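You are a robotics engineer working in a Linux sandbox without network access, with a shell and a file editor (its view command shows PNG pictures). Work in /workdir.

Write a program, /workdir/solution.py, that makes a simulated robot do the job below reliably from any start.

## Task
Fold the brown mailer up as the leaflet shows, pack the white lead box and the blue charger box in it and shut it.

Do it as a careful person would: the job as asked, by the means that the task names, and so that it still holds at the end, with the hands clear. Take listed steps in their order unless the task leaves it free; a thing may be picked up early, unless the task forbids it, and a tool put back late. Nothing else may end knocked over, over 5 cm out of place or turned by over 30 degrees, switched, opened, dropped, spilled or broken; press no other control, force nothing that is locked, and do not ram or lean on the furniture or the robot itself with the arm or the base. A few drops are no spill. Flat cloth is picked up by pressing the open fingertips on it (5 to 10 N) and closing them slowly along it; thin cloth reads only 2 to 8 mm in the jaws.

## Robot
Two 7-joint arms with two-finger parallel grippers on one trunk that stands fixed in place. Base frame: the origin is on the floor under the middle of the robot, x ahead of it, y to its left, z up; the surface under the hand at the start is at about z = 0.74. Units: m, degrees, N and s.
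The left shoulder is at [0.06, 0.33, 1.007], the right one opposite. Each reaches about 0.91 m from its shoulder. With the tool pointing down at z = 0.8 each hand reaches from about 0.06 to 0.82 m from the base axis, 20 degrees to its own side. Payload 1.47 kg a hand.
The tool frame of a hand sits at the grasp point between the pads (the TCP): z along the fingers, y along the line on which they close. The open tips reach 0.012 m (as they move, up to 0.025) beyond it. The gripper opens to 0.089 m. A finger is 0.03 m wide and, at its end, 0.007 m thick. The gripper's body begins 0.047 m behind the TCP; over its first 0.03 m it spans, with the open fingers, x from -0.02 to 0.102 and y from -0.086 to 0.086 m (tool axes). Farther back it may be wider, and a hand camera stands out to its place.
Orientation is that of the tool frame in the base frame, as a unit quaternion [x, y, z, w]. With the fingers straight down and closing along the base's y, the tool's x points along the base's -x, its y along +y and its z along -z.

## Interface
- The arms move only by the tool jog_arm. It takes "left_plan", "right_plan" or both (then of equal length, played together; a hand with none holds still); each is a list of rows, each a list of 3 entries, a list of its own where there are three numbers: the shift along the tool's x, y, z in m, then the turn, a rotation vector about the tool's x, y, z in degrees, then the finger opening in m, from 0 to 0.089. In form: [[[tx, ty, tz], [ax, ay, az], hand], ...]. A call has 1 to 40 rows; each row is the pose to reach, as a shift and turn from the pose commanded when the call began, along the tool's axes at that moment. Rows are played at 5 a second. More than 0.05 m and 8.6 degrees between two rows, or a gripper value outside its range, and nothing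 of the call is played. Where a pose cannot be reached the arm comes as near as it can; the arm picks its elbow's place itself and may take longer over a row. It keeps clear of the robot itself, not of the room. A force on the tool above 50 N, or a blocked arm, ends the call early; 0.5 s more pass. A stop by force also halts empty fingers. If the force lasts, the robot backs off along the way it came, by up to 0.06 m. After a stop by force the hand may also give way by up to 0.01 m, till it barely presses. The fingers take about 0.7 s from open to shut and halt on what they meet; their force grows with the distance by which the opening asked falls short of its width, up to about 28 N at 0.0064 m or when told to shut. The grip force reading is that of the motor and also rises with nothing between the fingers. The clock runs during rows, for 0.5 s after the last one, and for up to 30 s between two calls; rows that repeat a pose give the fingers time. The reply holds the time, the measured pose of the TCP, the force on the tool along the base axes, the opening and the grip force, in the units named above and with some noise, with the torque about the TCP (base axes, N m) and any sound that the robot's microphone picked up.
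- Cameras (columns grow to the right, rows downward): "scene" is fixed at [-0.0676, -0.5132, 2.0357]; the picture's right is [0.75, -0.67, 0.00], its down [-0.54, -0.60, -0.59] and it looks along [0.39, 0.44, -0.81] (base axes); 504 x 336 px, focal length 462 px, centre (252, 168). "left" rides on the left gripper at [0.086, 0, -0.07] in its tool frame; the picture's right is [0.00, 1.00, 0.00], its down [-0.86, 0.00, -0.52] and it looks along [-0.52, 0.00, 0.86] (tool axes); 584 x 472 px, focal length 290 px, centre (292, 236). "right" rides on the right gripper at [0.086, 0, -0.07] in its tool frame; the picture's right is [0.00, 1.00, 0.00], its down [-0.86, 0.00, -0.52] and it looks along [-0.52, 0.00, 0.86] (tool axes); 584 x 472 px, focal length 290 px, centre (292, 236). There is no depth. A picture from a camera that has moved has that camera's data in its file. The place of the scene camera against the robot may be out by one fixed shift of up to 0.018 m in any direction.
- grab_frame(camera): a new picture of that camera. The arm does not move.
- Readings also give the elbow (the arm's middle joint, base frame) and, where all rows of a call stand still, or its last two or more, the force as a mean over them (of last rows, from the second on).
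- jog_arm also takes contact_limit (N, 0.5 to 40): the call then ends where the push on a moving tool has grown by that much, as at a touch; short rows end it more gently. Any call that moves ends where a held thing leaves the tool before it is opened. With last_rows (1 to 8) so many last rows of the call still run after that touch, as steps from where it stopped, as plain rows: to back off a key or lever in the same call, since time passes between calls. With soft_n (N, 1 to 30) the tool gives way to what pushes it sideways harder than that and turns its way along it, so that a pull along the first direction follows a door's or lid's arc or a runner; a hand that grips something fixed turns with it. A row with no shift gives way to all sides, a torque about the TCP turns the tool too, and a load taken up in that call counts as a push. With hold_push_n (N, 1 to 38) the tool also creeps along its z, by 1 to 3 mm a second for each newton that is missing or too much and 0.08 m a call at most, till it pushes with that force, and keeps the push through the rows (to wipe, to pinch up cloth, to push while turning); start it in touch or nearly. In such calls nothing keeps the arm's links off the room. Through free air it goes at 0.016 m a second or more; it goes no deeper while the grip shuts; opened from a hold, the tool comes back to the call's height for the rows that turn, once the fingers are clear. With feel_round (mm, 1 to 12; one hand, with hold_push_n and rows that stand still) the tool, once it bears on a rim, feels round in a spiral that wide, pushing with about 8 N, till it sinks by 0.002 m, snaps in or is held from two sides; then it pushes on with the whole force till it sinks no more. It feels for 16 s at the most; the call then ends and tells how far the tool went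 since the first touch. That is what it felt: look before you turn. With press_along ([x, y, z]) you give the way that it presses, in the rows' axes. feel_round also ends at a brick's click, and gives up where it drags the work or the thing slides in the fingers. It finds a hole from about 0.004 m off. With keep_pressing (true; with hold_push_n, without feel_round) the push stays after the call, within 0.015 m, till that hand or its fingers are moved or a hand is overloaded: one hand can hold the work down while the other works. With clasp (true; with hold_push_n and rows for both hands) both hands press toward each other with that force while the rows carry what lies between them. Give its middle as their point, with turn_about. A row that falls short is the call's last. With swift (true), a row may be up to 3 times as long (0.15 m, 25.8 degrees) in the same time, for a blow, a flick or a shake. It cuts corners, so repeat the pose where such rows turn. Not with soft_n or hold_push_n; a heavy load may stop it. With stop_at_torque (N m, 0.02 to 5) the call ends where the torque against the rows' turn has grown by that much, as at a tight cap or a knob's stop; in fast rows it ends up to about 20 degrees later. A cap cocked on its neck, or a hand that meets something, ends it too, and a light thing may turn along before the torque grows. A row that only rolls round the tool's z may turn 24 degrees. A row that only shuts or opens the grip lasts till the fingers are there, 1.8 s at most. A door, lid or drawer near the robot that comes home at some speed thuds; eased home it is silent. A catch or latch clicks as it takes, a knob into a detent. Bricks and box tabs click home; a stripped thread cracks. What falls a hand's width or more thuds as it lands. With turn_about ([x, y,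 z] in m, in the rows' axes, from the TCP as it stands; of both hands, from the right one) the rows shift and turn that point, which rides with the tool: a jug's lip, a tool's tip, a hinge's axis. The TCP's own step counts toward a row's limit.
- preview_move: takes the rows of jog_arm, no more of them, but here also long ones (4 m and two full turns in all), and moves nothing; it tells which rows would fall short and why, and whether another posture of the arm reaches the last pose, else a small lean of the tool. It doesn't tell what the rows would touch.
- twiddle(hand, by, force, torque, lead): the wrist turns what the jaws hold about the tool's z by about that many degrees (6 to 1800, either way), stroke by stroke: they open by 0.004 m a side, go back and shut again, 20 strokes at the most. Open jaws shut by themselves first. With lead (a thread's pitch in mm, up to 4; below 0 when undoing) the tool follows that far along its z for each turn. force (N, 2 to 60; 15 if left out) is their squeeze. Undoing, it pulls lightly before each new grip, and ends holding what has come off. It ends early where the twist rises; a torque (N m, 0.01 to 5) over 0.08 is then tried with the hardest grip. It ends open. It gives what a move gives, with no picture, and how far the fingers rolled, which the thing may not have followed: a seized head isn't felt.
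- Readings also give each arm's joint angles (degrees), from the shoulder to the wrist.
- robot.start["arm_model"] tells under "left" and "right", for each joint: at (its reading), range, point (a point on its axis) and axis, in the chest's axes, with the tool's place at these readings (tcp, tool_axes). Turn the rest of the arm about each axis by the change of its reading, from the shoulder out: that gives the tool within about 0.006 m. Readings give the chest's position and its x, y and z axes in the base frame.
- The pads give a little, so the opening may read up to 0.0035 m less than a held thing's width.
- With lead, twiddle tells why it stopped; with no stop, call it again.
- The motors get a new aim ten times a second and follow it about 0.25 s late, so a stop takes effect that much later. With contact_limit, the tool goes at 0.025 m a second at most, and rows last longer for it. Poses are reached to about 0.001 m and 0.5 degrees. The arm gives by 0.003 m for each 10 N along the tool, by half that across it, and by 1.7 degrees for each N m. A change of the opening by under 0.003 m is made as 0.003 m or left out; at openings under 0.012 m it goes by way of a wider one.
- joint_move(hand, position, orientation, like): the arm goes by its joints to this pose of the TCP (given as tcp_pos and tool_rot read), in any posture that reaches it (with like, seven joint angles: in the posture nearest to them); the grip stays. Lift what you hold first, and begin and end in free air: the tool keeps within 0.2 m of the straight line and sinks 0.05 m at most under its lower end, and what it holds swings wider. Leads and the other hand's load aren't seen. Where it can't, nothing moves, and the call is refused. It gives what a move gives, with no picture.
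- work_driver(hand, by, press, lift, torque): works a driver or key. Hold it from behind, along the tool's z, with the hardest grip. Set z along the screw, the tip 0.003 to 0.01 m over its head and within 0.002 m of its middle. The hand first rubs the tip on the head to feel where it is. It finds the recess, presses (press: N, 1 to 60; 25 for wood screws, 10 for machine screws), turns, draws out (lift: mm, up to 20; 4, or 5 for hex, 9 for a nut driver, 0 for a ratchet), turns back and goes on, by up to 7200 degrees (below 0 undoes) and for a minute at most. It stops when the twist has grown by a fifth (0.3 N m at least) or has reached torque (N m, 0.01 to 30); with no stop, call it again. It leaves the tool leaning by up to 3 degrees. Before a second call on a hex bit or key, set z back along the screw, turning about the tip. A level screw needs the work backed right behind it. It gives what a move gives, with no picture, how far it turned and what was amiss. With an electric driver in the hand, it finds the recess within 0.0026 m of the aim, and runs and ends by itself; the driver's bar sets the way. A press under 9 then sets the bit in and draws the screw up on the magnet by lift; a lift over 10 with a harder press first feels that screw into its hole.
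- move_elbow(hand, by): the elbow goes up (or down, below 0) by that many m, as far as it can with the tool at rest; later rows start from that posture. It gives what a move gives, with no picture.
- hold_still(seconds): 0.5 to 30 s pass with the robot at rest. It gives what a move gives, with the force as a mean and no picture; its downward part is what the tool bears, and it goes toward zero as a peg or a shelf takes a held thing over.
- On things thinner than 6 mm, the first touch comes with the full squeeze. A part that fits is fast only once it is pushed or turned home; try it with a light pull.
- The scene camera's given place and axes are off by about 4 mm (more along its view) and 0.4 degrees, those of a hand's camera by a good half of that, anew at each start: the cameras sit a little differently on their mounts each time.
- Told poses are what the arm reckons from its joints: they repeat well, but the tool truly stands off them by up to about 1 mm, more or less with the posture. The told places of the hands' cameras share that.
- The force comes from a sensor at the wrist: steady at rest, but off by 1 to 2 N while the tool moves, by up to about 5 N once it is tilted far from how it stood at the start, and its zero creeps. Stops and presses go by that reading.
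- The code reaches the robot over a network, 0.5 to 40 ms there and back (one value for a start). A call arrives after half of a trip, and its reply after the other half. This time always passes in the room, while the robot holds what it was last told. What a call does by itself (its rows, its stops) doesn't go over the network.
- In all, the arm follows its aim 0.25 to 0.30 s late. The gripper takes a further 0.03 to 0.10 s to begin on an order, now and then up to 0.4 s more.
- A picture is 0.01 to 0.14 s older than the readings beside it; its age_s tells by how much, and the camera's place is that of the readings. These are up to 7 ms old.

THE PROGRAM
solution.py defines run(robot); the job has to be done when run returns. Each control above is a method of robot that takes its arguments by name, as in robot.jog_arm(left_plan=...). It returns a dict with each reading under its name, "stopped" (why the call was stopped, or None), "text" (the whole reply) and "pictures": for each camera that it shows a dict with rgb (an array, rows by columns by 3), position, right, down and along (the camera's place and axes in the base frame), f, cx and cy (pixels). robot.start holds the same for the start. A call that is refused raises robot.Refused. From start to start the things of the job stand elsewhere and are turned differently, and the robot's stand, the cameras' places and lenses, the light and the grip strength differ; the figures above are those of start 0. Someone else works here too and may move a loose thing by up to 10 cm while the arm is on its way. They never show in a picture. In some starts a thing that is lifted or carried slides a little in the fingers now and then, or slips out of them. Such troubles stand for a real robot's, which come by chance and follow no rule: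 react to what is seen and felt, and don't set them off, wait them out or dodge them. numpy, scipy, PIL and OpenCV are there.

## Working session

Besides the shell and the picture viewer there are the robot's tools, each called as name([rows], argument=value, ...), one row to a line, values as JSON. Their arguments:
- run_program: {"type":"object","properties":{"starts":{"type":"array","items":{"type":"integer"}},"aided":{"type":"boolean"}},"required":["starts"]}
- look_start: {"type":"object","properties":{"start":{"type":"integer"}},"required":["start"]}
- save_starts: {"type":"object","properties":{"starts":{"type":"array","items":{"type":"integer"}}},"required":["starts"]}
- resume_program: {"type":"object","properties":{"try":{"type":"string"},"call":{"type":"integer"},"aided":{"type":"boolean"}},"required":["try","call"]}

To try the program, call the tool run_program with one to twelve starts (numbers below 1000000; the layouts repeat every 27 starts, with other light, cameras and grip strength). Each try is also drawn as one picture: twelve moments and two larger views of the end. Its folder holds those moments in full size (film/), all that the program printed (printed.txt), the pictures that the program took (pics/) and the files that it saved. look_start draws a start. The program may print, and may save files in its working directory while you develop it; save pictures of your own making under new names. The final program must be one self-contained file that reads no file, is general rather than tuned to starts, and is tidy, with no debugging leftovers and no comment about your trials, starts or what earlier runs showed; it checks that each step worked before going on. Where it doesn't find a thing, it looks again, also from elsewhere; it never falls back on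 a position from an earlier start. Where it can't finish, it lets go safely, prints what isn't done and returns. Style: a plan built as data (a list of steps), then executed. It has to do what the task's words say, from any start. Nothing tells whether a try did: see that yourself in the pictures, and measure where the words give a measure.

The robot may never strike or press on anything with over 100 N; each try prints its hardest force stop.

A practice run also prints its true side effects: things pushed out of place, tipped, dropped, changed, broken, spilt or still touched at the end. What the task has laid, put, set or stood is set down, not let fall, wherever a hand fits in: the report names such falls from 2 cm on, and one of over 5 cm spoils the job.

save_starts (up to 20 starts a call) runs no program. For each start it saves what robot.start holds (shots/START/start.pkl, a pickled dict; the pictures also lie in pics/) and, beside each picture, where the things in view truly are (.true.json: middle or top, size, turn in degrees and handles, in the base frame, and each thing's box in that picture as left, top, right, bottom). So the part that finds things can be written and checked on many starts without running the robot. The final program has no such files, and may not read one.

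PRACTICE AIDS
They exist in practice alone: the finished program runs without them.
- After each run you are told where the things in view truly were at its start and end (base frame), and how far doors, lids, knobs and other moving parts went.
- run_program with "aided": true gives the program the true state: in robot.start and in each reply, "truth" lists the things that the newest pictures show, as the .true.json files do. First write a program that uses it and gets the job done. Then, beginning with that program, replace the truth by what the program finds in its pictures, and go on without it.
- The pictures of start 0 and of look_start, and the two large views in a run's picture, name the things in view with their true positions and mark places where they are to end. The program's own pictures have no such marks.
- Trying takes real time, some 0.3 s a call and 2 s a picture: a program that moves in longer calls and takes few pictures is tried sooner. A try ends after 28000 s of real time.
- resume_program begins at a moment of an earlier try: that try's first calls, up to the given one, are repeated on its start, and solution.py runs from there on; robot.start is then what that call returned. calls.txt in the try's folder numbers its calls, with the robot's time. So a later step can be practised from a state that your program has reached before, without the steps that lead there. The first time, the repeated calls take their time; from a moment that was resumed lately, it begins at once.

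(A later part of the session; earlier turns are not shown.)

```bash
cd /workdir && cat src/e_job.py
```

```text
# ------------------------------------------------------------------ the job

BEST_X = 425
SET_TIME = 5
SQUEEZE = 3.5
CAMERA_OUT = 86
OUTER_SURVEY = pose_at((280, 60, 300), cam=180)
INNER_SURVEYS = pose_at((100, 60, 300), 20, 0, 180), pose_at((200, 60, 300), cam=0)
SIDE_VIEW = pose_at((190, -50, 245), 16, -3, -20)
FRONT_VIEW = pose_at((70, -50, 250), 0, -22, 270)
INSIDE_VIEW = pose_at((0, -25, 170), cam=270)

# A hold presses on a surface at the height z, pinches a wall, or bears on the top edges of the ears.
Hold = namedtuple('Hold', 'kind pose newtons z sideways', defaults=(0, 0, (0, 0)))
BASE_BEHIND_FRONT = Hold('press', pose_at((0, 35, 0), 25, 10, 150), 30, sideways=(0, -3))
BASE_BEFORE_BACK = Hold('press', pose_at((40, -5, 0), 20, 0, 180), 24, sideways=(-1, 2))
SIDE_PANEL = Hold('press', pose_at((205, 0, 0), 10, 0, 0, 70), 20)
BASE = Hold('press', pose_at((40, 0, 0), 18, 0, 0), 25)
RIM = Hold('press', pose_at((104, 10, 66), 28, 0, 0), 20, z=60)
WALL = Hold('pinch', pose_at((94, -25, 45), 0, -18, 270, 34))
EARS = Hold('bear', draw_ears_path(-15), z=70)

# A box's grip is given about its own middle, with its length along u. The slot is the v where it is set down;
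# `lowest` is how far the fingertips can go down there before the hand meets the walls.
Box = namedtuple('Box', 'name hand size colour grip width slot lowest')
WHITE_BOX = Box('white lead box', 'left', (115, 44, 19), lambda rgb: rgb[..., :2].min(-1),
                pose_at((0, 0, 9), 0, 0, 0, 70), 44, -18, 24)
BLUE_BOX = Box('blue charger box', 'right', (80, 48, 22), lambda rgb: rgb[..., 2] - rgb[..., 0],
               pose_at((0, -8, 9), 0, -18, 270, 89), 80, 28, 5)
FLOOR = 2 * HALF_CARD


class Job:
    def __init__(self, robot):
        self.robot, self.arms, self.eyes = robot, Arms(robot), Eyes()
        self.holds, self.site, self.packed, self.carried, self.stale = {}, None, [], None, False

    # ---- looking

    def view(self, hand):
        arms, other = self.arms, OTHER[hand]
        arms.wait(0.5)
        picture = self.robot.grab_frame(camera=hand)['pictures'][hand]
        return View(picture, self.eyes.mounts[hand], arms.gap(hand), (*arms.reading(other), arms.gap(other)))

    def survey(self):
        """Look over the whole bench with both hands; the first time, also choose where to fold."""
        arms, eyes, views = self.arms, self.eyes, []
        arms.set_frame(420, 0, -90)
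        hands = sorted(HANDS, key=lambda hand: -SIDE[hand] * arms.tcp[hand][1])
        for poses in [OUTER_SURVEY], INNER_SURVEYS:
            for hand in hands:
                for pose in poses:
                    arms.jump(hand, pose)
                    views.append(self.view(hand))
        if not eyes.find(views) or (self.site is None and not eyes.calibrate(views)):
            raise Trouble('the mailer is not to be seen')
        if self.site is None:
            edge = eyes.find_edge(views)
            self.site = np.array([np.clip(BEST_X, edge + 85, edge + 185), 0, -90])
        arms.set_frame(*eyes.place)
        eyes.find_clutter(views)
        for box in (WHITE_BOX, BLUE_BOX):
            if box not in self.packed and not eyes.find_box(box, views):
                raise Trouble(f'the {box.name} is not to be seen')
        self.stale = False

    def look(self, hand, expected=()):
        """Measure where the mailer is and how it is bent; `expected` are the creases just worked."""
        arms, views = self.arms, []
        pose = FRONT_VIEW if arms.pose(hand)[5] > 170 and self.eyes.locked else SIDE_VIEW
        for shift in (0, 0, 0), (40, -30, 70):
            arms.travel(hand, moved(pose, *shift))
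            views.append(self.view(hand))
            if self.eyes.follow(views, dict(expected)) or (len(views) > 1 and self.eyes.find(views)):
                return arms.set_frame(*self.eyes.place)
        raise Lost('the mailer is not where it was')

    def look_inside(self, box):
        """The u, v and angle of a box on the mailer's floor."""
        arms, eyes = self.arms, self.eyes
        for shift in (0, 0, 0), (30, 10, 40):
            arms.travel('right', moved(INSIDE_VIEW, *shift))
            views = [self.view('right')]
            if eyes.follow(views, {}):
                arms.set_frame(*eyes.place)
            if eyes.find_box(box, views, FLOOR, eyes.place[:2], 50):
                x, y, yaw = eyes.boxes[box.name] - eyes.place
                return *(arms.frame.T @ [x, y, 0])[:2], wrap(yaw, 180)
        raise Lost(f'the {box.name} is not in the mailer')

    def outline(self, place):
        """Points along the panels of the flat blank when it lies at this place."""
        points = np.vstack([np.linspace(panel.outline, np.roll(panel.outline, 1, 0), 8).reshape(-1, 2)
                            for panel in PANELS.values()])
        return points @ turn(UP, place[2])[:2, :2].T + place[:2]

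    # ---- holding

    def let_go(self, hand):
        arms, hold = self.arms, self.holds.pop(hand, None)
        if hold:
            if hold.kind == 'pinch':
                arms.grip(hand, hold.pose[6])
            arms.rise(hand, max(30, 110 - arms.pose(hand)[2]))
        if np.linalg.norm((arms.pose(hand) - STATION)[[0, 1, 2, 6]]) > 15:
            arms.to_station(hand)

    def take(self, hand, hold):
        arms = self.arms
        arms.travel(hand, hold.pose, 130 if hold.z else 110)
        self.holds[hand] = hold
        if hold.kind == 'press':
            arms.touch_down(hand, hold.pose, hold.z)
            arms.press(hand, hold.newtons, hold.sideways)
        elif hold.kind == 'bear':
            arms.move(hand, hold.pose, *trace(draw_ears_path, -15, 0, step=5), *trace(draw_ears_path, 0, 11, step=1.5))
        else:
            arms.ease(hand, hold.pose)
            arms.grip(hand, 0)

    def hold(self, hand, hold):
        """Hold the mailer with this hand, then find its place with the other."""
        if self.holds.get(hand) is hold:
            return
        if hand in self.holds:
            self.let_go(hand)
        self.let_go(OTHER[hand])
        self.take(hand, hold)
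        before = self.eyes.place
        self.look(OTHER[hand])
        if size(self.eyes.place - before) > 15:
            raise Trouble('the mailer has been moved')

    # ---- the boxes

    def box_pose(self, box, place):
        """The grip for a box lying at this place, with the camera turned the way the wrist allows."""
        hand, arms = box.hand, self.arms
        u, v, _ = arms.own_axes(hand).T @ (np.r_[place[:2], BENCH_Z] - arms.origin)
        angle = SIDE[hand] * (place[2] - bearing(*arms.frame[:2, 0]))
        middle = np.clip(box.grip[5], 30, 165) - box.grip[5]
        return carried(box.grip, u, v, middle + wrap(angle - middle, 180))

    def look_down(self, box, height):
        """Find a box from just beyond its end, where its sides hardly show; if need be from higher up."""
        arms, hand, place = self.arms, box.hand, self.eyes.boxes[box.name]
        grip = self.box_pose(box, place)
        end = (sum(box.size[:2]) - box.width) / 2
        for z, beyond in (height, 15), (220, 90):
            pose = pose_at(grip[:3] + (end + beyond - CAMERA_OUT) * heading(grip[5]) + z * UP, 0, 0, *grip[5:])
            arms.travel(hand, pose, min(z, 110))
            arms.move(hand, pose)
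            if self.eyes.find_box(box, [self.view(hand)], 0, place[:2], min(z, 140)):
                return self.eyes.boxes[box.name]
        raise Lost(f'the {box.name} is not where it was')

    def pick(self, box):
        arms, hand, place = self.arms, box.hand, self.look_down(box, 110)
        for _ in range(3):
            aimed, place = place, self.look_down(box, 45)
            if np.linalg.norm((place - aimed)[:2]) < 15:
                break
        pose = self.box_pose(box, place)
        arms.move(hand, moved(pose, z=45), moved(pose, z=24))
        arms.ease(hand, pose, limit=4)
        arms.grip(hand, box.width - SQUEEZE)
        arms.loaded, self.carried = True, box
        arms.move(hand, moved(arms.pose(hand), z=15), step=8)
        if not self.gripped(box):
            raise Trouble(f'the {box.name} is not in the fingers')

    def gripped(self, box):
        return self.arms.reply[f'{box.hand}_finger_force'] > 4 and abs(self.arms.gap(box.hand) - box.width + 0.5) < 2.2

    def put_down(self, box, lowest, opening):
        """Lower a box until it stands, and leave it."""
        arms, hand = self.arms, box.hand
        arms.move(hand, np.r_[arms.pose(hand)[:2], lowest, arms.pose(hand)[3:]], step=2, contact_limit=2)
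        if arms.pose(hand)[2] > max(lowest + 5, 22):
            raise Trouble(f'the {box.name} caught on something')
        arms.loaded, self.carried = False, None
        arms.grip(hand, opening)
        arms.move(hand, moved(arms.pose(hand), z=30), step=10)
        arms.rise(hand, 70)

    def put_on_bench(self, box, place):
        arms, pose = self.arms, opened(self.box_pose(box, place), box.width - SQUEEZE)
        arms.move(box.hand, moved(pose, z=arms.pose(box.hand)[2] - pose[2]), moved(pose, z=15), step=25)
        self.put_down(box, 2, box.grip[6])
        self.eyes.boxes[box.name] = place
        self.look_down(box, 110)
        self.let_go(box.hand)

    def clearance(self, box, place, points):
        """How far a box at this place lies from each of these points of the bench."""
        length, width, _ = box.size
        local = (points - place[:2]) @ turn(UP, place[2])[:2, :2]
        return distance_to(rectangle(-length / 2, length / 2, -width / 2, width / 2), local)

    def move_aside(self, box):
        """Put a box on a free spot if the sliding blank or the folding hands would meet it."""
        eyes, place = self.eyes, self.eyes.boxes[box.name]
        swept = np.vstack([self.outline(at) for at in np.linspace(eyes.place, self.site, 12)]
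                          + [grid(range(-70, 140, 10), range(-270, 271, 10)) + self.site[:2]])
        if self.clearance(box, place, swept).min() > 18:
            return
        taken = np.vstack([swept, eyes.taken[self.clearance(box, place, eyes.taken) > 25]])
        spots = [np.array([self.site[0] + x, -SIDE[box.hand] * y, 0])
                 for y in range(325, 560, 15) for x in (50, 20, 80, -10, 110, -40)]
        spot = max(spots, key=lambda spot: min(32, self.clearance(box, spot, taken).min()))
        self.arms.set_frame(*self.site)
        self.pick(box)
        self.put_on_bench(box, spot)
        if self.clearance(box, eyes.boxes[box.name], swept).min() < 10:
            raise Trouble(f'the {box.name} is still in the way')

    def carry_in(self, box):
        """Carry a box in over a side wall and set it down in its slot."""
        arms, hand = self.arms, box.hand
        self.pick(box)
        slot = opened(moved(box.grip, v=box.slot, z=FLOOR), box.width - SQUEEZE)
        above, now = moved(slot, z=84), arms.pose(hand)
        beside = np.r_[240, slot[1] - 12, now[2], slot[3:]]
        arms.move(hand, np.r_[now[:3], slot[3:5], min(slot[5], 250), slot[6]], beside,
                  moved(above, 190, -12), moved(above, v=-12), above, step=25)
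        if arms.move(hand, moved(slot, z=24), step=5, contact_limit=5) and arms.pose(hand)[2] > slot[2] + 35:
            raise Trouble(f'the {box.name} caught on a wall')
        self.put_down(box, box.lowest, box.width + 5)
        self.eyes.boxes[box.name] = self.eyes.place

    def pack(self, box):
        for hand in sorted(HANDS, key=lambda hand: hand in self.holds):
            self.let_go(hand)
        self.look(box.hand)
        if np.linalg.norm((self.eyes.boxes[box.name] - self.eyes.place)[:2]) > 70:
            self.carry_in(box)
        self.let_go('left')
        self.look_inside(box)
        self.packed.append(box)

    def shove(self, box, goal):
        """Ease a packed box toward the front wall, to make room behind it."""
        arms, hand = self.arms, 'right'
        for _ in range(3):
            u, v, angle = self.look_inside(box)
            if v + box.size[0] / 3 * abs(sin(angle)) < goal + 5:
                return
            behind = resting(pose_at((u + 2 * np.clip(angle, -12, 12), 33, 0), 0, -24, 270), FLOOR + 4)
            arms.move(hand, moved(behind, v=-12, z=90), moved(behind, z=50))
            arms.ease(hand, behind, limit=4)
            arms.move(hand, moved(behind, v=goal + box.size[1] / 2 + 20 - behind[1]), step=2)
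            arms.move(hand, moved(arms.pose(hand), v=4), moved(arms.pose(hand), v=4, z=90))
        raise Trouble(f'the {box.name} does not slide forward')

    # ---- sliding the blank

    def drag(self, way):
        """Press two fingertips on the blank and move them by this x, y and turn."""
        arms, tip = self.arms, pose_at((110, 0, 0), cam=0)
        start = np.r_[self.eyes.place[:2], self.eyes.place[2] + np.clip(-90 - way[2] / 2 - self.eyes.place[2], -50, 50)]
        arms.set_frame(*start)
        for hand in HANDS:
            arms.travel(hand, tip, 60)
            arms.move(hand, moved(tip, z=12))
        arms.play({hand: [arms.target(hand, moved(tip, z=z)) for z in (9, 6, 4, 2, 1, 0, 0)] for hand in HANDS})
        rows = {hand: [] for hand in HANDS}
        for phase in np.linspace(0, 180, int(size(way) / 5) + 4)[1:]:
            arms.set_frame(*start + way * (1 - cos(phase)) / 2)
            for hand in HANDS:
                rows[hand].append(arms.target(hand, tip))
        arms.play(rows, hold_push_n=10)
        arms.play({hand: [arms.target(hand, moved(tip, z=z)) for z in (10, 50)] for hand in HANDS})

    def square_up(self):
        """Slide the blank until it lies square before the robot. It may follow the fingertips only in part."""
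        arms, eyes, follows = self.arms, self.eyes, 0.9
        for _ in range(10):
            place = eyes.place
            left = np.r_[self.site[:2] - place[:2], wrap(self.site[2] - place[2])]
            if np.linalg.norm(left[:2]) < 10 and abs(left[2]) < 3:
                return
            way = left * min(1 / follows, 45 / max(abs(left[2]), 1), 110 / size(left))
            self.drag(way)
            eyes.place = place + follows * way
            arms.set_frame(*self.site)
            arms.to_station('left')
            self.look('right')
            follows = np.clip(size(eyes.place - place) / size(way), 0.35, 1)
        raise Trouble('the blank does not slide into place')

    # ---- folding

    def rub_up(self, hand, edge, path, newtons):
        """Press a pad against the edge of a flat flap, raise it by friction and let it spring back."""
        arms, path, outward = self.arms, partial(path, depth=-0.8), heading(edge.outward)
        start = moved(path(0, -7), *edge.slant)
        arms.travel(hand, start)
        arms.jump(hand, moved(start, z=60))
        floor = max(arms.touch_down(hand, start), -0.5)
        pressed = resting(path(0, 2.5), floor - 1)
        arms.move(hand, resting(start, floor - 0.5))
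        arms.move(hand, pressed, step=2)
        # The push takes a while to build up, so the pad waits on the bench for it within the same call.
        angles = np.r_[np.zeros(10), np.linspace(0, 1, 31)[1:] ** 1.3 * 44]
        push = unit(0.8 * max(0, arms.bend(hand) @ outward) * UP - outward)
        arms.move(hand, *[path(angle) + pressed - path(0) for angle in angles], **arms.pushing(hand, push, newtons))
        arms.wait(3)
        now = arms.pose(hand)
        arms.move(hand, np.r_[path(0, -20)[:2], now[2] + 10, now[3:]], step=10)

    def lift(self, hand, edge, path, expected):
        """Bend a flap up until a finger fits under its edge; tells the angle at which to go under it."""
        forces = [19, 13, 16, 13]
        while True:
            _, _, z = on_card(self.eyes.angles, edge.panel.format(hand), SIDE[hand] * edge.point[0], edge.point[1])
            if z > 0.23 * edge.radius:
                return np.degrees(np.arcsin(np.clip(z - 5, 16, 0.82 * edge.radius) / edge.radius))
            if not forces:
                raise Trouble('the pad slips off the edge of the card')
            self.rub_up(hand, edge, path, forces.pop())
            self.look(hand, expected)

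    def bend_pinched(self, hand, path, start, bent, rest):
        """Pinch a panel from the side, bend its creases from their start angles, and let go where they rest."""
        arms, outside = self.arms, pose_at((260, 20, 200), cam=0, opening=44)
        arms.to_station(hand, 0)
        arms.move(hand, outside, moved(path(*start, 44), u=60, z=20))
        arms.ease(hand, path(*start, 44))
        arms.grip(hand, 0)
        arms.move(hand, *trace(path, start, bent))
        arms.wait(SET_TIME)
        arms.move(hand, *trace(path, bent, rest, step=6))
        arms.grip(hand, 30)
        arms.move(hand, moved(path(*rest, 30), u=60, z=10), outside)

    def fold_front(self, hand):
        arms, start = self.arms, self.lift(hand, FRONT_EDGE, front_path, {'front': 22})
        arms.travel(hand, front_path(start, -7))
        arms.move(hand, moved(front_path(start, -7), z=15))
        arms.move(hand, front_path(start, -7), *trace(front_path, start, 138), step=8)
        arms.wait(SET_TIME)
        clear = opened(moved(front_path(78), v=-10), 50)
        arms.move(hand, *trace(front_path, 138, 78, step=15), clear, moved(clear, z=40))

    def lift_back(self, hand):
        return self.lift(hand, WING_EDGE, back_path, {'back': 15, 'lid': 5})

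    def fold_back(self, hand):
        arms, start = self.arms, self.lift_back(hand)
        arms.travel(hand, moved(back_path(start, -12), u=70), 130)
        arms.move(hand, moved(back_path(start, -12), u=70, z=10), back_path(start, -12), *trace(back_path, start, 142))
        arms.wait(SET_TIME)
        arms.move(hand, *trace(back_path, 142, 66, step=6))
        arms.move(hand, moved(arms.pose(hand), u=90, z=30))

    def set_back(self, hand):
        """If the lid's crease gave way in place of the back wall's, bend both to where they belong."""
        back, lid = self.eyes.angles['back'], self.eyes.angles['lid']
        if back < 69 or lid > 6:
            self.bend_pinched(hand, back_and_lid_path, (back, lid), (140, -np.clip(lid, 8, 25)), (77, 0))

    def fold_ears(self, hand):
        arms = self.arms
        for wall in ('back', 'front'):
            if self.eyes.angles[f'{wall} ear {hand}'] < 75:
                path = partial(ear_path, wall, self.eyes.angles[wall])
                entry = moved(path(-15), u=40 * (wall == 'back'))
                arms.travel(hand, entry, 150 if wall == 'back' else 110)
                arms.move(hand, moved(entry, z=25))
                arms.ease(hand, entry, path(-15), limit=10)
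                arms.move(hand, *trace(path, -15, 155, step=10))
                arms.wait(SET_TIME)
                arms.move(hand, *trace(path, 155, 70, step=12), moved(path(70), u=15))

    def nudge_ears(self, hand):
        """Push back ears that stand out over the side panel, or they would block it."""
        self.arms.travel(hand, nudge_ears_path(160))
        self.arms.ease(hand, nudge_ears_path(160), nudge_ears_path(85), limit=10)
        self.arms.wait(SET_TIME)
        self.arms.move(hand, nudge_ears_path(130))

    def raise_side(self, hand):
        arms, start = self.arms, max(17, self.lift(hand, SIDE_EDGE, side_path, {f'inner {hand}': 20}) - 3)
        arms.travel(hand, side_path(start, -10))
        arms.move(hand, moved(side_path(start, -10), z=15))
        arms.move(hand, side_path(start, -10), *trace(side_path, start, 60, step=5), step=8)
        arms.move(hand, raise_path(0, 58), *trace(raise_path, (0, 58), (92, 55), (92, 62), step=5), step=8)
        arms.wait(SET_TIME)
        clear = moved(raise_path(55, 30), u=20)
        arms.move(hand, *trace(raise_path, (92, 62), (55, 30), step=6), moved(clear, z=5), moved(clear, z=70))

    def roll_side(self, hand):
        """Roll the inner wall over the ears and press its tabs home."""
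        arms, angles = self.arms, self.eyes.angles
        if angles[f'outer {hand}'] < 81 and angles[f'top {hand}'] + angles[f'inner {hand}'] < 75:
            entry = moved(roll_path(50, 25), u=15)
            way = trace(roll_path, (50, 25), (91, 45), (91, 75), step=6) + trace(roll_path, (90, 75), (90, 99), step=3)
        else:
            # A wall that has sprung out again is pushed upright from outside.
            entry = pose_at((165, 20, 40), 35, -25, 270, 68, pad=-34)
            way = [moved(entry, u=-15, z=2), moved(entry, u=-40, z=12), moved(entry, u=-64, z=12), roll_path(90, 99)]
        arms.travel(hand, moved(entry, u=10, z=60))
        arms.ease(hand, entry, limit=10)
        arms.move(hand, *way, *trace(roll_path, (90, 99), (90, 150), step=3), step=20)
        for _ in range(3):
            arms.move(hand, roll_path(90, 150), *trace(roll_path, (90, 150), (90, 180), step=2))
            arms.move(hand, moved(arms.pose(hand), z=-6), step=2, contact_limit=5)
            arms.grip(hand, 0)
            if arms.gap(hand) < 13:
                break
        else:
            raise Trouble('the tabs catch on the floor')
        arms.clicks = 0
        for _ in range(3):
            arms.press(hand, 30)
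            arms.move(hand, *[opened(arms.pose(hand), 13)] * 12, **arms.pushing(hand, -UP, 30))
            if arms.clicks >= 2:
                break
            arms.grip(hand, 0)
        arms.grip(hand, 28)
        arms.rise(hand, 90)

    def fold_wing(self, hand):
        arms, outside = self.arms, pose_at((200, 0, 140), cam=225)
        if self.eyes.angles['lid'] > 3:
            before = pose_at((40, -20, 150), 0, -35, 250)
            arms.travel(hand, before, 200)
            arms.move(hand, before, *[moved(before, v=78 + self.eyes.angles['lid'])] * 15, before, step=15)
        arms.travel(hand, outside)
        arms.move(hand, moved(wing_path(-20), u=60, z=20), wing_path(-20))
        arms.ease(hand, *trace(wing_path, -20, 163, step=8), limit=18)
        arms.wait(SET_TIME)
        arms.move(hand, *trace(wing_path, 163, 70, step=12), moved(wing_path(70), u=40, z=10), outside)

    def fold_tuck(self, hand):
        """Crease the tuck; meanwhile a lid that leans is bent the other way, so that it ends upright."""
        tuck, lid = self.eyes.angles['tuck'], self.eyes.angles['lid']
        self.bend_pinched(hand, tuck_path, (max(0, tuck), lid), (95, -0.6 * lid), (55, 0))

    def shut_lid(self, hand):
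        """Bring the lid over with the tuck curled in, let the tuck go inside the front wall, and press."""
        arms, start, corner = self.arms, lid_path(-6, 32, 89), lid_and_tuck_path(68, 102)
        arms.to_station(hand, start[5])
        arms.move(hand, moved(start, u=200, v=10, z=20), moved(start, v=10, z=20), start)
        arms.ease(hand, *trace(lid_path, (-6, 32, 89), (0, 32, 89), (52, 12, 89), step=3),
                  *trace(lid_and_tuck_path, (52, 32), (52, 113), (60, 109), (68, 102), step=3),
                  *trace(lid_path, (68, corner[4], corner[6]), (68, -10, 70)),
                  *trace(lid_path, (68, -10, 70), (89, -10, 70), step=2), limit=18)
        arms.move(hand, *[arms.pose(hand)] * 12, **arms.pushing(hand, -UP, 15))
        arms.wait(3)
        arms.rise(hand, 70)

    def free(self, hand):
        """Get a hand clear of the work from wherever it stopped."""
        arms = self.arms
        arms.take_reading(hand)
        arms.loaded, box = False, self.carried
        if box and box.hand == hand:
            self.carried = None
            if self.gripped(box):
                arms.rise(hand, max(0, 96 - arms.pose(hand)[2]))
                return self.put_on_bench(box, self.eyes.boxes[box.name])
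            arms.grip(hand, min(89, box.width + 8))
        elif hand not in self.holds:
            arms.grip(hand, min(89, arms.gap(hand) + 14))
        if hand not in self.holds and np.linalg.norm(arms.pose(hand)[3:5]) < 55:
            arms.rise(hand, max(0, 110 - arms.pose(hand)[2]))
        self.let_go(hand)

    def recover(self, trouble):
        """Free both hands, the one that holds the mailer last, and find everything again."""
        for hand in sorted(HANDS, key=lambda hand: hand in self.holds):
            for _ in range(2):
                try:
                    self.free(hand)
                    break
                except (Trouble, self.robot.Refused) as more:
                    print(f'The {hand} hand is not free yet: {more}')
        self.stale = self.stale or isinstance(trouble, Lost)


# ------------------------------------------------------------------ the plan

# In a folding step one hand works while the other takes `hold`. `goal` gives the least, the usual and the
# greatest angle that each crease may end at; `locks` are the angles that can no longer change after the step.
Step = namedtuple('Step', 'name action arguments hold goal locks', defaults=((), None, {}, {}))


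def ears_step(side):
    return Step(f'turn in the {side} ears', Job.fold_ears, (side,), BASE,
                {f'{wall} ear {side}': (65, 85, 115) for wall in ('back', 'front')})


def side_steps(side, raising_hold, rolling_hold, **locks):
    outer, top, inner = (f'{name} {side}' for name in ('outer', 'top', 'inner'))
    return [
        Step(f'raise the {side} side', Job.raise_side, (side,), raising_hold,
             {outer: (32, 50, 100), inner: (-10, 22, 125)}),
        Step(f'roll the {side} inner wall in', Job.roll_side, (side,), rolling_hold,
             {outer: (81, 90, 103), top: (-10, 88, 130), inner: (-10, 92, 130)},
             {outer: 90, top: 90, inner: 90, f'front ear {side}': 90, f'back ear {side}': 90, **locks})]


PLAN = [
    Step('find the mailer and the boxes', Job.survey),
    Step('make room on the right', Job.move_aside, (BLUE_BOX,)),
    Step('make room on the left', Job.move_aside, (WHITE_BOX,)),
    Step('lay the blank square', Job.square_up),
    Step('raise the front wall', Job.fold_front, ('right',), BASE_BEHIND_FRONT, {'front': (55, 76, 100)}),
    Step('lift the back wall', Job.lift_back, ('right',), BASE_BEFORE_BACK),
    Step('raise the back wall', Job.fold_back, ('right',), SIDE_PANEL, {'back': (35, 72, 100)}),
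    Step('set the back wall', Job.set_back, ('right',), SIDE_PANEL, {'back': (58, 76, 100), 'lid': (-10, 0, 20)}),
    ears_step('right'),
    ears_step('left'),
    *side_steps('left', BASE, EARS),
    Step('push the right ears in again', Job.nudge_ears, ('right',), WALL),
    *side_steps('right', WALL, WALL, front=89, back=89.5),
    Step('pack the white lead box', Job.pack, (WHITE_BOX,)),
    Step('make room behind it', Job.shove, (WHITE_BOX, -26)),
    Step('pack the blue charger box', Job.pack, (BLUE_BOX,)),
    Step('turn in the right wing', Job.fold_wing, ('right',), WALL, {'wing right': (85, 94, 120)}),
    Step('turn in the left wing', Job.fold_wing, ('left',), WALL, {'wing left': (85, 94, 120)}),
    Step('crease the tuck', Job.fold_tuck, ('left',), WALL, {'tuck': (35, 53, 100)}),
    Step('shut the lid', Job.shut_lid, ('left',), RIM, {'lid': (85, 90, 100), 'tuck': (70, 88, 125)}),
]
TRIES = 4


def unmet(job, step):
    """Look at the creases that a step works on, and tell which of them are not as they should be."""
    job.look(step.arguments[0], {crease: usual for crease, (_, usual, _) in step.goal.items()})
    return [f'the {crease} crease stands at {job.eyes.angles[crease]:.0f} degrees'
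            for crease, (least, _, most) in step.goal.items() if not least <= job.eyes.angles[crease] <= most]


def attempt(job, step, again):
    """Do a step once; raises Trouble unless the cameras then show its goal."""
    if job.stale:
        job.survey()
    if again and step.goal and not unmet(job, step) and not step.locks:
        return
    if step.hold:
        job.hold(OTHER[step.arguments[0]], step.hold)
    step.action(job, *step.arguments)
    faults = step.goal and unmet(job, step)
    if faults:
        raise Trouble(', '.join(faults))
    job.eyes.locked.update(step.locks)


def execute(job, plan):
    for index, step in enumerate(plan):
        for tries in range(TRIES):
            try:
                attempt(job, step, tries > 0)
                break
            except (Trouble, job.robot.Refused) as trouble:
                print(f'Could not {step.name}: {trouble}')
                job.recover(trouble)
        else:
            print('Not done:', '; '.join(left.name for left in plan[index:]))
            return
    for hand in HANDS:
        job.let_go(hand)
    print('The mailer is packed and shut.')


def run(robot):
    execute(Job(robot), PLAN)
```

```bash
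cd /workdir && cat src/d_arms.py && cat src/b_paths.py
```

```text
# ------------------------------------------------------------------ the arms

SHOULDER = np.array([60.0, 330.0])
STATION = pose_at((290, 0, 170), cam=0)


class Arms:
    """Moves the hands through poses given in the mailer's frame."""

    def __init__(self, robot):
        self.robot, self.reply = robot, robot.start
        self.tcp, self.axes, self.cam, self.preload = {}, {}, {}, {}
        self.loaded, self.clicks = False, 0
        self.opening = {hand: self.gap(hand) for hand in HANDS}
        self.set_frame(420, 0, -90)
        for hand in HANDS:
            self.take_reading(hand)
            self.cam[hand] = 90 - self.reply[f'{hand}_joint angles'][6]

    def set_frame(self, x, y, yaw):
        self.origin, self.frame = np.array([x, y, BENCH_Z]), turn(UP, yaw)

    def own_axes(self, hand):
        """The mailer's axes as this hand uses them: mirrored for the left one."""
        return self.frame * [SIDE[hand], 1, 1]

    def reading(self, hand):
        return (1000 * np.array(self.reply[f'{hand}_tcp_pos']),
                Rotation.from_quat(self.reply[f'{hand}_tool_rot']).as_matrix())

    def take_reading(self, hand):
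        self.tcp[hand], self.axes[hand] = self.reading(hand)

    def gap(self, hand):
        return min(89.0, 1000 * self.reply[f'{hand}_opening'])

    def force(self, hand):
        return self.own_axes(hand).T @ self.reply[f'{hand}_contact_force']

    def pose(self, hand):
        """The pose last commanded."""
        own, axes, opening = self.own_axes(hand), self.axes[hand], self.opening[hand]
        tips = own.T @ (self.tcp[hand] + axes[:, 2] * tip_length(opening) - self.origin)
        return pose_from(tips, own.T @ axes * [1, SIDE[hand], 1], self.cam[hand], opening)

    def target(self, hand, pose):
        """TCP, tool axes and opening of a pose in the base frame."""
        own = self.own_axes(hand)
        axes = own @ tool_axes(pose) * [1, SIDE[hand], 1]
        return self.origin + own @ pose[:3] - axes[:, 2] * tip_length(pose[6]), axes, pose[6]

    def row(self, hand, tcp, axes, opening):
        tool = self.axes[hand].T
        return [(tool @ (tcp - self.tcp[hand]) / 1000).tolist(),
                Rotation.from_matrix(tool @ axes).as_rotvec(degrees=True).tolist(),
                float(np.clip(opening, 0, 89)) / 1000]

    def play(self, targets, **options):
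        """Play a list of targets for each hand. True if a touch ended it early."""
        done, count = 0, len(next(iter(targets.values())))
        while done < count:
            part = {hand: rows[done:done + 40] for hand, rows in targets.items()}
            plans = {f'{hand}_plan': [self.row(hand, *row) for row in rows] for hand, rows in part.items()}
            self.reply = self.robot.jog_arm(**plans, **options)
            text, stopped = self.reply['text'], self.reply['stopped']
            self.listen()
            short = 'out of reach' in text
            for hand, rows in part.items():
                self.tcp[hand], self.axes[hand], self.opening[hand] = rows[-1]
                if stopped or short or 'hold_push_n' in options or np.linalg.norm(self.force(hand)) < 1.2:
                    self.take_reading(hand)
            if short:
                raise Trouble('a pose is out of reach')
            if not stopped:
                done += 40
            elif 'held thing left' in text:
                if self.loaded:
                    raise Lost('the box slipped out of the fingers')
                # Card that leaves a pad also ends a call; the path goes on from there.
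                done += max(1, int(re.search(r'stopped in row (\d+)', text)[1]) - 2)
            elif 'contact_limit' in options:
                return True
            else:
                raise Trouble('a hand met something hard')
        return False

    def move(self, hand, *way, step=35, **options):
        """Go through these poses in straight pieces. True if a touch ended it early."""
        poses = [self.pose(hand)]
        for pose in way:
            change = pose - poses[-1]
            angle = Rotation.from_matrix(tool_axes(pose).T @ tool_axes(poses[-1])).magnitude()
            rows = max(1, np.linalg.norm(change[:3]) / step, np.linalg.norm(change[3:6]) / 7.5, np.degrees(angle) / 7.5)
            poses += list(np.linspace(poses[-1], pose, int(np.ceil(rows - 0.001)) + 1)[1:])
        self.cam[hand] = poses[-1][5]
        return self.play({hand: [self.target(hand, pose) for pose in poses[1:]]}, **options)

    def ease(self, hand, *way, limit=6):
        """Go slowly through poses where nothing should push back harder than the limit."""
        if self.move(hand, *way, step=5, contact_limit=limit):
            raise Trouble(f'something is in the way of the {hand} hand')

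    def jump(self, hand, pose):
        """Go by the joints to a pose in free air, with the elbow straight above the arm's line."""
        tcp, axes, _ = self.target(hand, opened(pose, self.opening[hand]))
        swing = bearing(tcp[0] - SHOULDER[0], SHOULDER[1] + SIDE[hand] * tcp[1])
        self.reply = self.robot.joint_move(
            hand=hand, position=(tcp / 1000).tolist(), orientation=Rotation.from_matrix(axes).as_quat().tolist(),
            like=[float(swing), 0, 0, 135, 0, 45, float(swing + 90 - pose[5])])
        self.take_reading(hand)
        self.cam[hand] = pose[5]

    def to_station(self, hand, cam=None, via=110):
        """Go out to the side, where the camera has room to swing round to a new bearing."""
        now = self.pose(hand)
        station = np.r_[STATION[:5], min(now[5], 240), 0]
        self.move(hand, moved(now, z=max(0, via - now[2])), station)
        if cam is not None:
            self.jump(hand, np.r_[STATION[:5], min(cam, 240), 0])

    def travel(self, hand, pose, via=110):
        """Go to the place above a pose, no lower than `via`."""
        cams = self.pose(hand)[5], pose[5]
        elbow_astray = abs(self.reply[f'{hand}_joint angles'][2]) > 35
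        if elbow_astray or (min(cams) < 170 and max(cams) > 20 and np.ptp(cams) > 25):
            self.to_station(hand, pose[5], via)
        now = self.pose(hand)
        self.move(hand, moved(now, z=max(0, via - now[2])), moved(pose, z=max(0, via - pose[2])))

    def grip(self, hand, opening):
        self.move(hand, *[opened(self.pose(hand), opening)] * 3)

    def wait(self, seconds):
        self.reply = self.robot.hold_still(seconds=seconds)
        self.listen()

    def listen(self):
        self.clicks += sum(sounds.count('click') for sounds in re.findall('heard:.*', self.reply['text']))

    def pushing(self, hand, direction, newtons):
        """Options for a move that keeps up a push."""
        along = self.axes[hand].T @ self.own_axes(hand) @ direction
        return {'hold_push_n': newtons, 'press_along': along.tolist()}

    def touch_down(self, hand, pose, z=0):
        """Lower the fingers on to a surface near the height z, and tell where it is."""
        self.move(hand, resting(pose, max(z + 25, 55)))
        self.ease(hand, resting(pose, z + 10), limit=8)
        self.move(hand, resting(pose, z - 5), step=2, contact_limit=2.5)
        return self.pose(hand)[2] - resting(pose)[2]

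    def bend(self, hand):
        """How the arm bends under load: a newton down shifts the tips this far along the bench, and the reverse."""
        return 0.27 * unit(self.own_axes(hand).T @ np.r_[SHOULDER * [1, -SIDE[hand]] - self.tcp[hand][:2], 0])

    def press(self, hand, newtons, sideways=(0, 0)):
        """Keep pressing down; a small shift makes up for the bend of the arm."""
        options = dict(self.pushing(hand, -UP, newtons), keep_pressing=True)
        shift = self.bend(hand)[:2] * newtons + 0.6 * np.array(sideways)
        start = self.pose(hand)
        self.move(hand, *[moved(start, *shift * share) for share in ramp(range(10), [3, 7], [0, 1])], **options)
        trim = 0.55 * (self.force(hand)[:2] + sideways)
        if np.linalg.norm(trim) > 1.7:
            self.move(hand, *[moved(self.pose(hand), *trim)] * 3, **options)
            shift = shift + trim
        self.preload[hand] = np.r_[-shift, 0.4 * newtons]

    def rise(self, hand, by):
        """Go straight up, first taking the bend of a press out of the arm."""
        start, unload = self.pose(hand), self.preload.pop(hand, np.zeros(3))
        ease = [moved(start, *unload * share) for share in (0.3, 0.6, 0.9, 1.2) if unload.any()]
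        self.move(hand, *ease, moved(start, *unload + by * UP))


# ------------------------------------------------------------------ paths of the folding hand

class Edge(namedtuple('Edge', 'panel point outward lies radius cam slant')):
    """A free edge of the flat blank, by which one rubber pad lifts a flap.

    outward is the bearing of the edge's normal, lies that of the flap from its crease. The pad slides
    up to the edge from `slant` to one side, since it would jam on the bench going away from the shoulder."""

    def pose(self, angle, lean, overlap, depth, opening, sway=0):
        """The pad on the edge, `overlap` toward the crease and with its tip `depth` past the card."""
        outward, lies = heading(self.outward), heading(self.lies)
        along = lies * cos(angle) + UP * sin(angle)
        under = lies * sin(angle) - UP * cos(angle)
        x = turn(np.cross(lies, UP), angle) @ heading(self.cam)
        up = outward * sin(lean) + UP * cos(lean)
        up = unit(up - x * (up @ x))
        axes = axes_from(-up, x)
        pad = np.sign(axes[:, 1] @ outward)
        axes = turn(axes[:, 1] * pad, sway) @ axes
        point = (np.array([*self.point, HALF_CARD]) - lies * self.radius + (self.radius - overlap) * along
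                 - depth * (along if angle + lean > 90 else up)
                 + under * (HALF_CARD + 15 * abs(axes[:, 0] @ under) * ramp(angle + lean, [80, 100], [0, 1])))
        return pose_from(point - axes[:, 1] * pad * opening / 2, axes, self.cam, opening)


FRONT_EDGE = Edge('front', (40, -124), 270, 270, 65, 0, (-9, 0))
WING_EDGE = Edge('wing {}', (110, 224.2), 71, 90, 165.2, -19, (0, 0))
SIDE_EDGE = Edge('inner {}', (235, 0), 0, 0, 68, 90, (0, 3))


def front_path(angle, overlap=0, depth=11):
    lean = min(ramp(angle + 2 * depth, [10, 45], [4, 15]), ramp(angle, [45, 90, 134], [15, 10, 0]))
    return FRONT_EDGE.pose(angle, lean, overlap, depth, 36 if depth > 0 else 58, ramp(angle, [45, 100], [0, -20]))


def back_path(angle, overlap=0, depth=22):
    """The back wall is raised by the far edge of a lid wing."""
    lean = min(ramp(angle + depth, [15, 48], [6, 22]), ramp(angle, [60, 138], [22, -10]))
    return WING_EDGE.pose(angle, lean, overlap, depth, 66, ramp(angle, [50, 80], [0, 4]))


def side_path(angle, overlap=0, depth=16):
    """The side panel is lifted by its end, which bends its two outermost creases."""
    return SIDE_EDGE.pose(angle, ramp(angle, [10, 45], [7, 22]), overlap, depth, 44)


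def ear_path(wall, wall_angle, angle):
    """The shut fingers push an ear of the front or back wall inward, which first brings the wall up."""
    ear = f'{wall} ear right'
    angles = {wall: ramp(angle, [-15, 5], [min(wall_angle, 78), 78]), ear: angle}
    reach = 95.3 + ramp(angle, [0, 90, 150], [38, 36, 42])
    if wall == 'back':
        at = [0, 30, 60, 90, 120, 150, 165]
        pose = pose_at([*on_card(angles, ear, reach, 81, -8)[:2], 22],
                       ramp(angle, at, [50, 50, 47, 35, 30, 20, 10]),
                       ramp(angle, at, [20, 7, -11, -25, -27, -32, -38]),
                       ramp(angle, at, [240, 233, 230, 240, 240, 250, 260]))
    else:
        pose = pose_at([*on_card(angles, ear, reach, -81, -8)[:2], 32], 10)
    return touching(angles, ear, pose, level=True)


def side_angles(outer, roll):
    """The side panel's creases, with `roll` shared between the two at the wall's top."""
    top = ramp(roll, [0, 40, 110, 150, 180], [0, 28, 98, 103, 90])
    return {'outer right': outer, 'top right': top, 'inner right': roll - top}


def raise_path(outer, roll):
    """The outer finger carries the side panel up and over, pushing near enough to its foot to bend it there."""
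    angles = side_angles(outer, roll)
    pose = pose_at(on_card(angles, 'inner right', 198, 0, -HALF_CARD),
                   ramp(outer + roll, [58, 100], [38, 26]), 0, 90, 44, pad=22)
    return touching(angles, 'inner right', pose, finger=1)


def roll_path(outer, roll):
    """The inner finger rolls the inner wall down while the other one stays outside the outer wall.

    Toward the end the hand turns so that the inner finger rises, which lifts the tabs over the floor."""
    angles = side_angles(outer, roll)
    point = on_card(angles, 'inner right', 170.5 + ramp(roll, [60, 180], [52, 44]), 20, -HALF_CARD)
    lean = ramp(outer + roll, [90, 130, 170, 190, 220, 242, 270], [0, 5, 16, 16, 6, -8, 0])
    opening = 68
    if outer > 89 and roll > 60:
        outside = 100 + ramp(roll, [60, 100, 170], [8, 2, 0]) + 43 * max(0, -sin(lean))
        opening = np.clip((outside - point[0]) / cos(lean), 12, 68)
    point[2] = max(point[2], 25)
    pose = pose_at(point, lean, -25, 270, opening,
                   pad=opening / 2 + ramp(outer + roll + lean, [120, 180, 200], [6, 3, 0]))
    return touching(angles, 'inner right', pose, finger=-1) if roll < 160 else pose


def draw_ears_path(depth):
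    """The open fingers go down on both ears and close, which draws front and back wall upright."""
    return pose_at((100, 0, 69 - depth - ramp(depth, [0, 3, 10], [0, 3, 0])),
                   0, ramp(depth, [10, 20], [0, -3]), 0, ramp(depth, [3, 20], [89, 30]))


def nudge_ears_path(u):
    """One finger on the outside of each ear."""
    return pose_at((u, 0, 38), 15, -12, 0, 30)


def wing_path(angle):
    """The shut fingers fold a wing against the standing lid. They push low down, or the lid would bend instead."""
    angles = {'back': 89.5, 'lid': ramp(angle, [0, 30, 90, 150], [0, 3, 0, -6]), 'wing right': angle}
    at = [0, 45, 90, 125, 165]
    pose = pose_at(on_card(angles, 'wing right', 87.5 + ramp(angle, at, [40, 40, 32, 32, 36]), 146, -8),
                   ramp(angle, at, [18, 26, 21, 15, 6]),
                   ramp(angle, at, [24, 0, -36, -41, -40]),
                   ramp(angle, at, [245, 225, 205, 212, 238]))
    return touching(angles, 'wing right', pose)


def pinch_from_side(angles, panel, u, v, opening):
    rotation = placements(angles)[panel][0]
    axes = axes_from(-rotation @ heading(20), rotation @ heading(-70))
    return pose_from(on_card(angles, panel, u, v) + 1.5 * UP, axes, 30, opening)


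def back_and_lid_path(back, lid, opening=0):
    """A wing is pinched from the side, which sets the angles of both the back wall and the lid."""
    return pinch_from_side({'back': back, 'lid': lid}, 'lid', 112, 184, opening)


def tuck_path(tuck, lid, opening=0):
    """The tuck is pinched from the side and rolled about its crease."""
    return pinch_from_side({'back': 89.5, 'lid': lid, 'tuck': tuck}, 'tuck', 62, LID_END + 38, opening)


def lid_path(lid, lean, opening):
    """The rear finger on the outside of the lid."""
    point = on_card({'back': 89.5, 'lid': lid}, 'lid', 25, LID_END - 32, -HALF_CARD)
    return pose_at(point, 0, lean, 180, opening, pad=opening / 2)


def lid_and_tuck_path(lid, tuck):
    """The rear finger on the lid, the front one on the tuck."""
    angles = {'back': 89.5, 'lid': lid, 'tuck': tuck}
    span = on_card(angles, 'tuck', 0, LID_END + 37, -HALF_CARD) - on_card(angles, 'lid', 0, LID_END - 32, -HALF_CARD)
    return lid_path(lid, bearing(-span[1], span[2]), np.linalg.norm(span))
```

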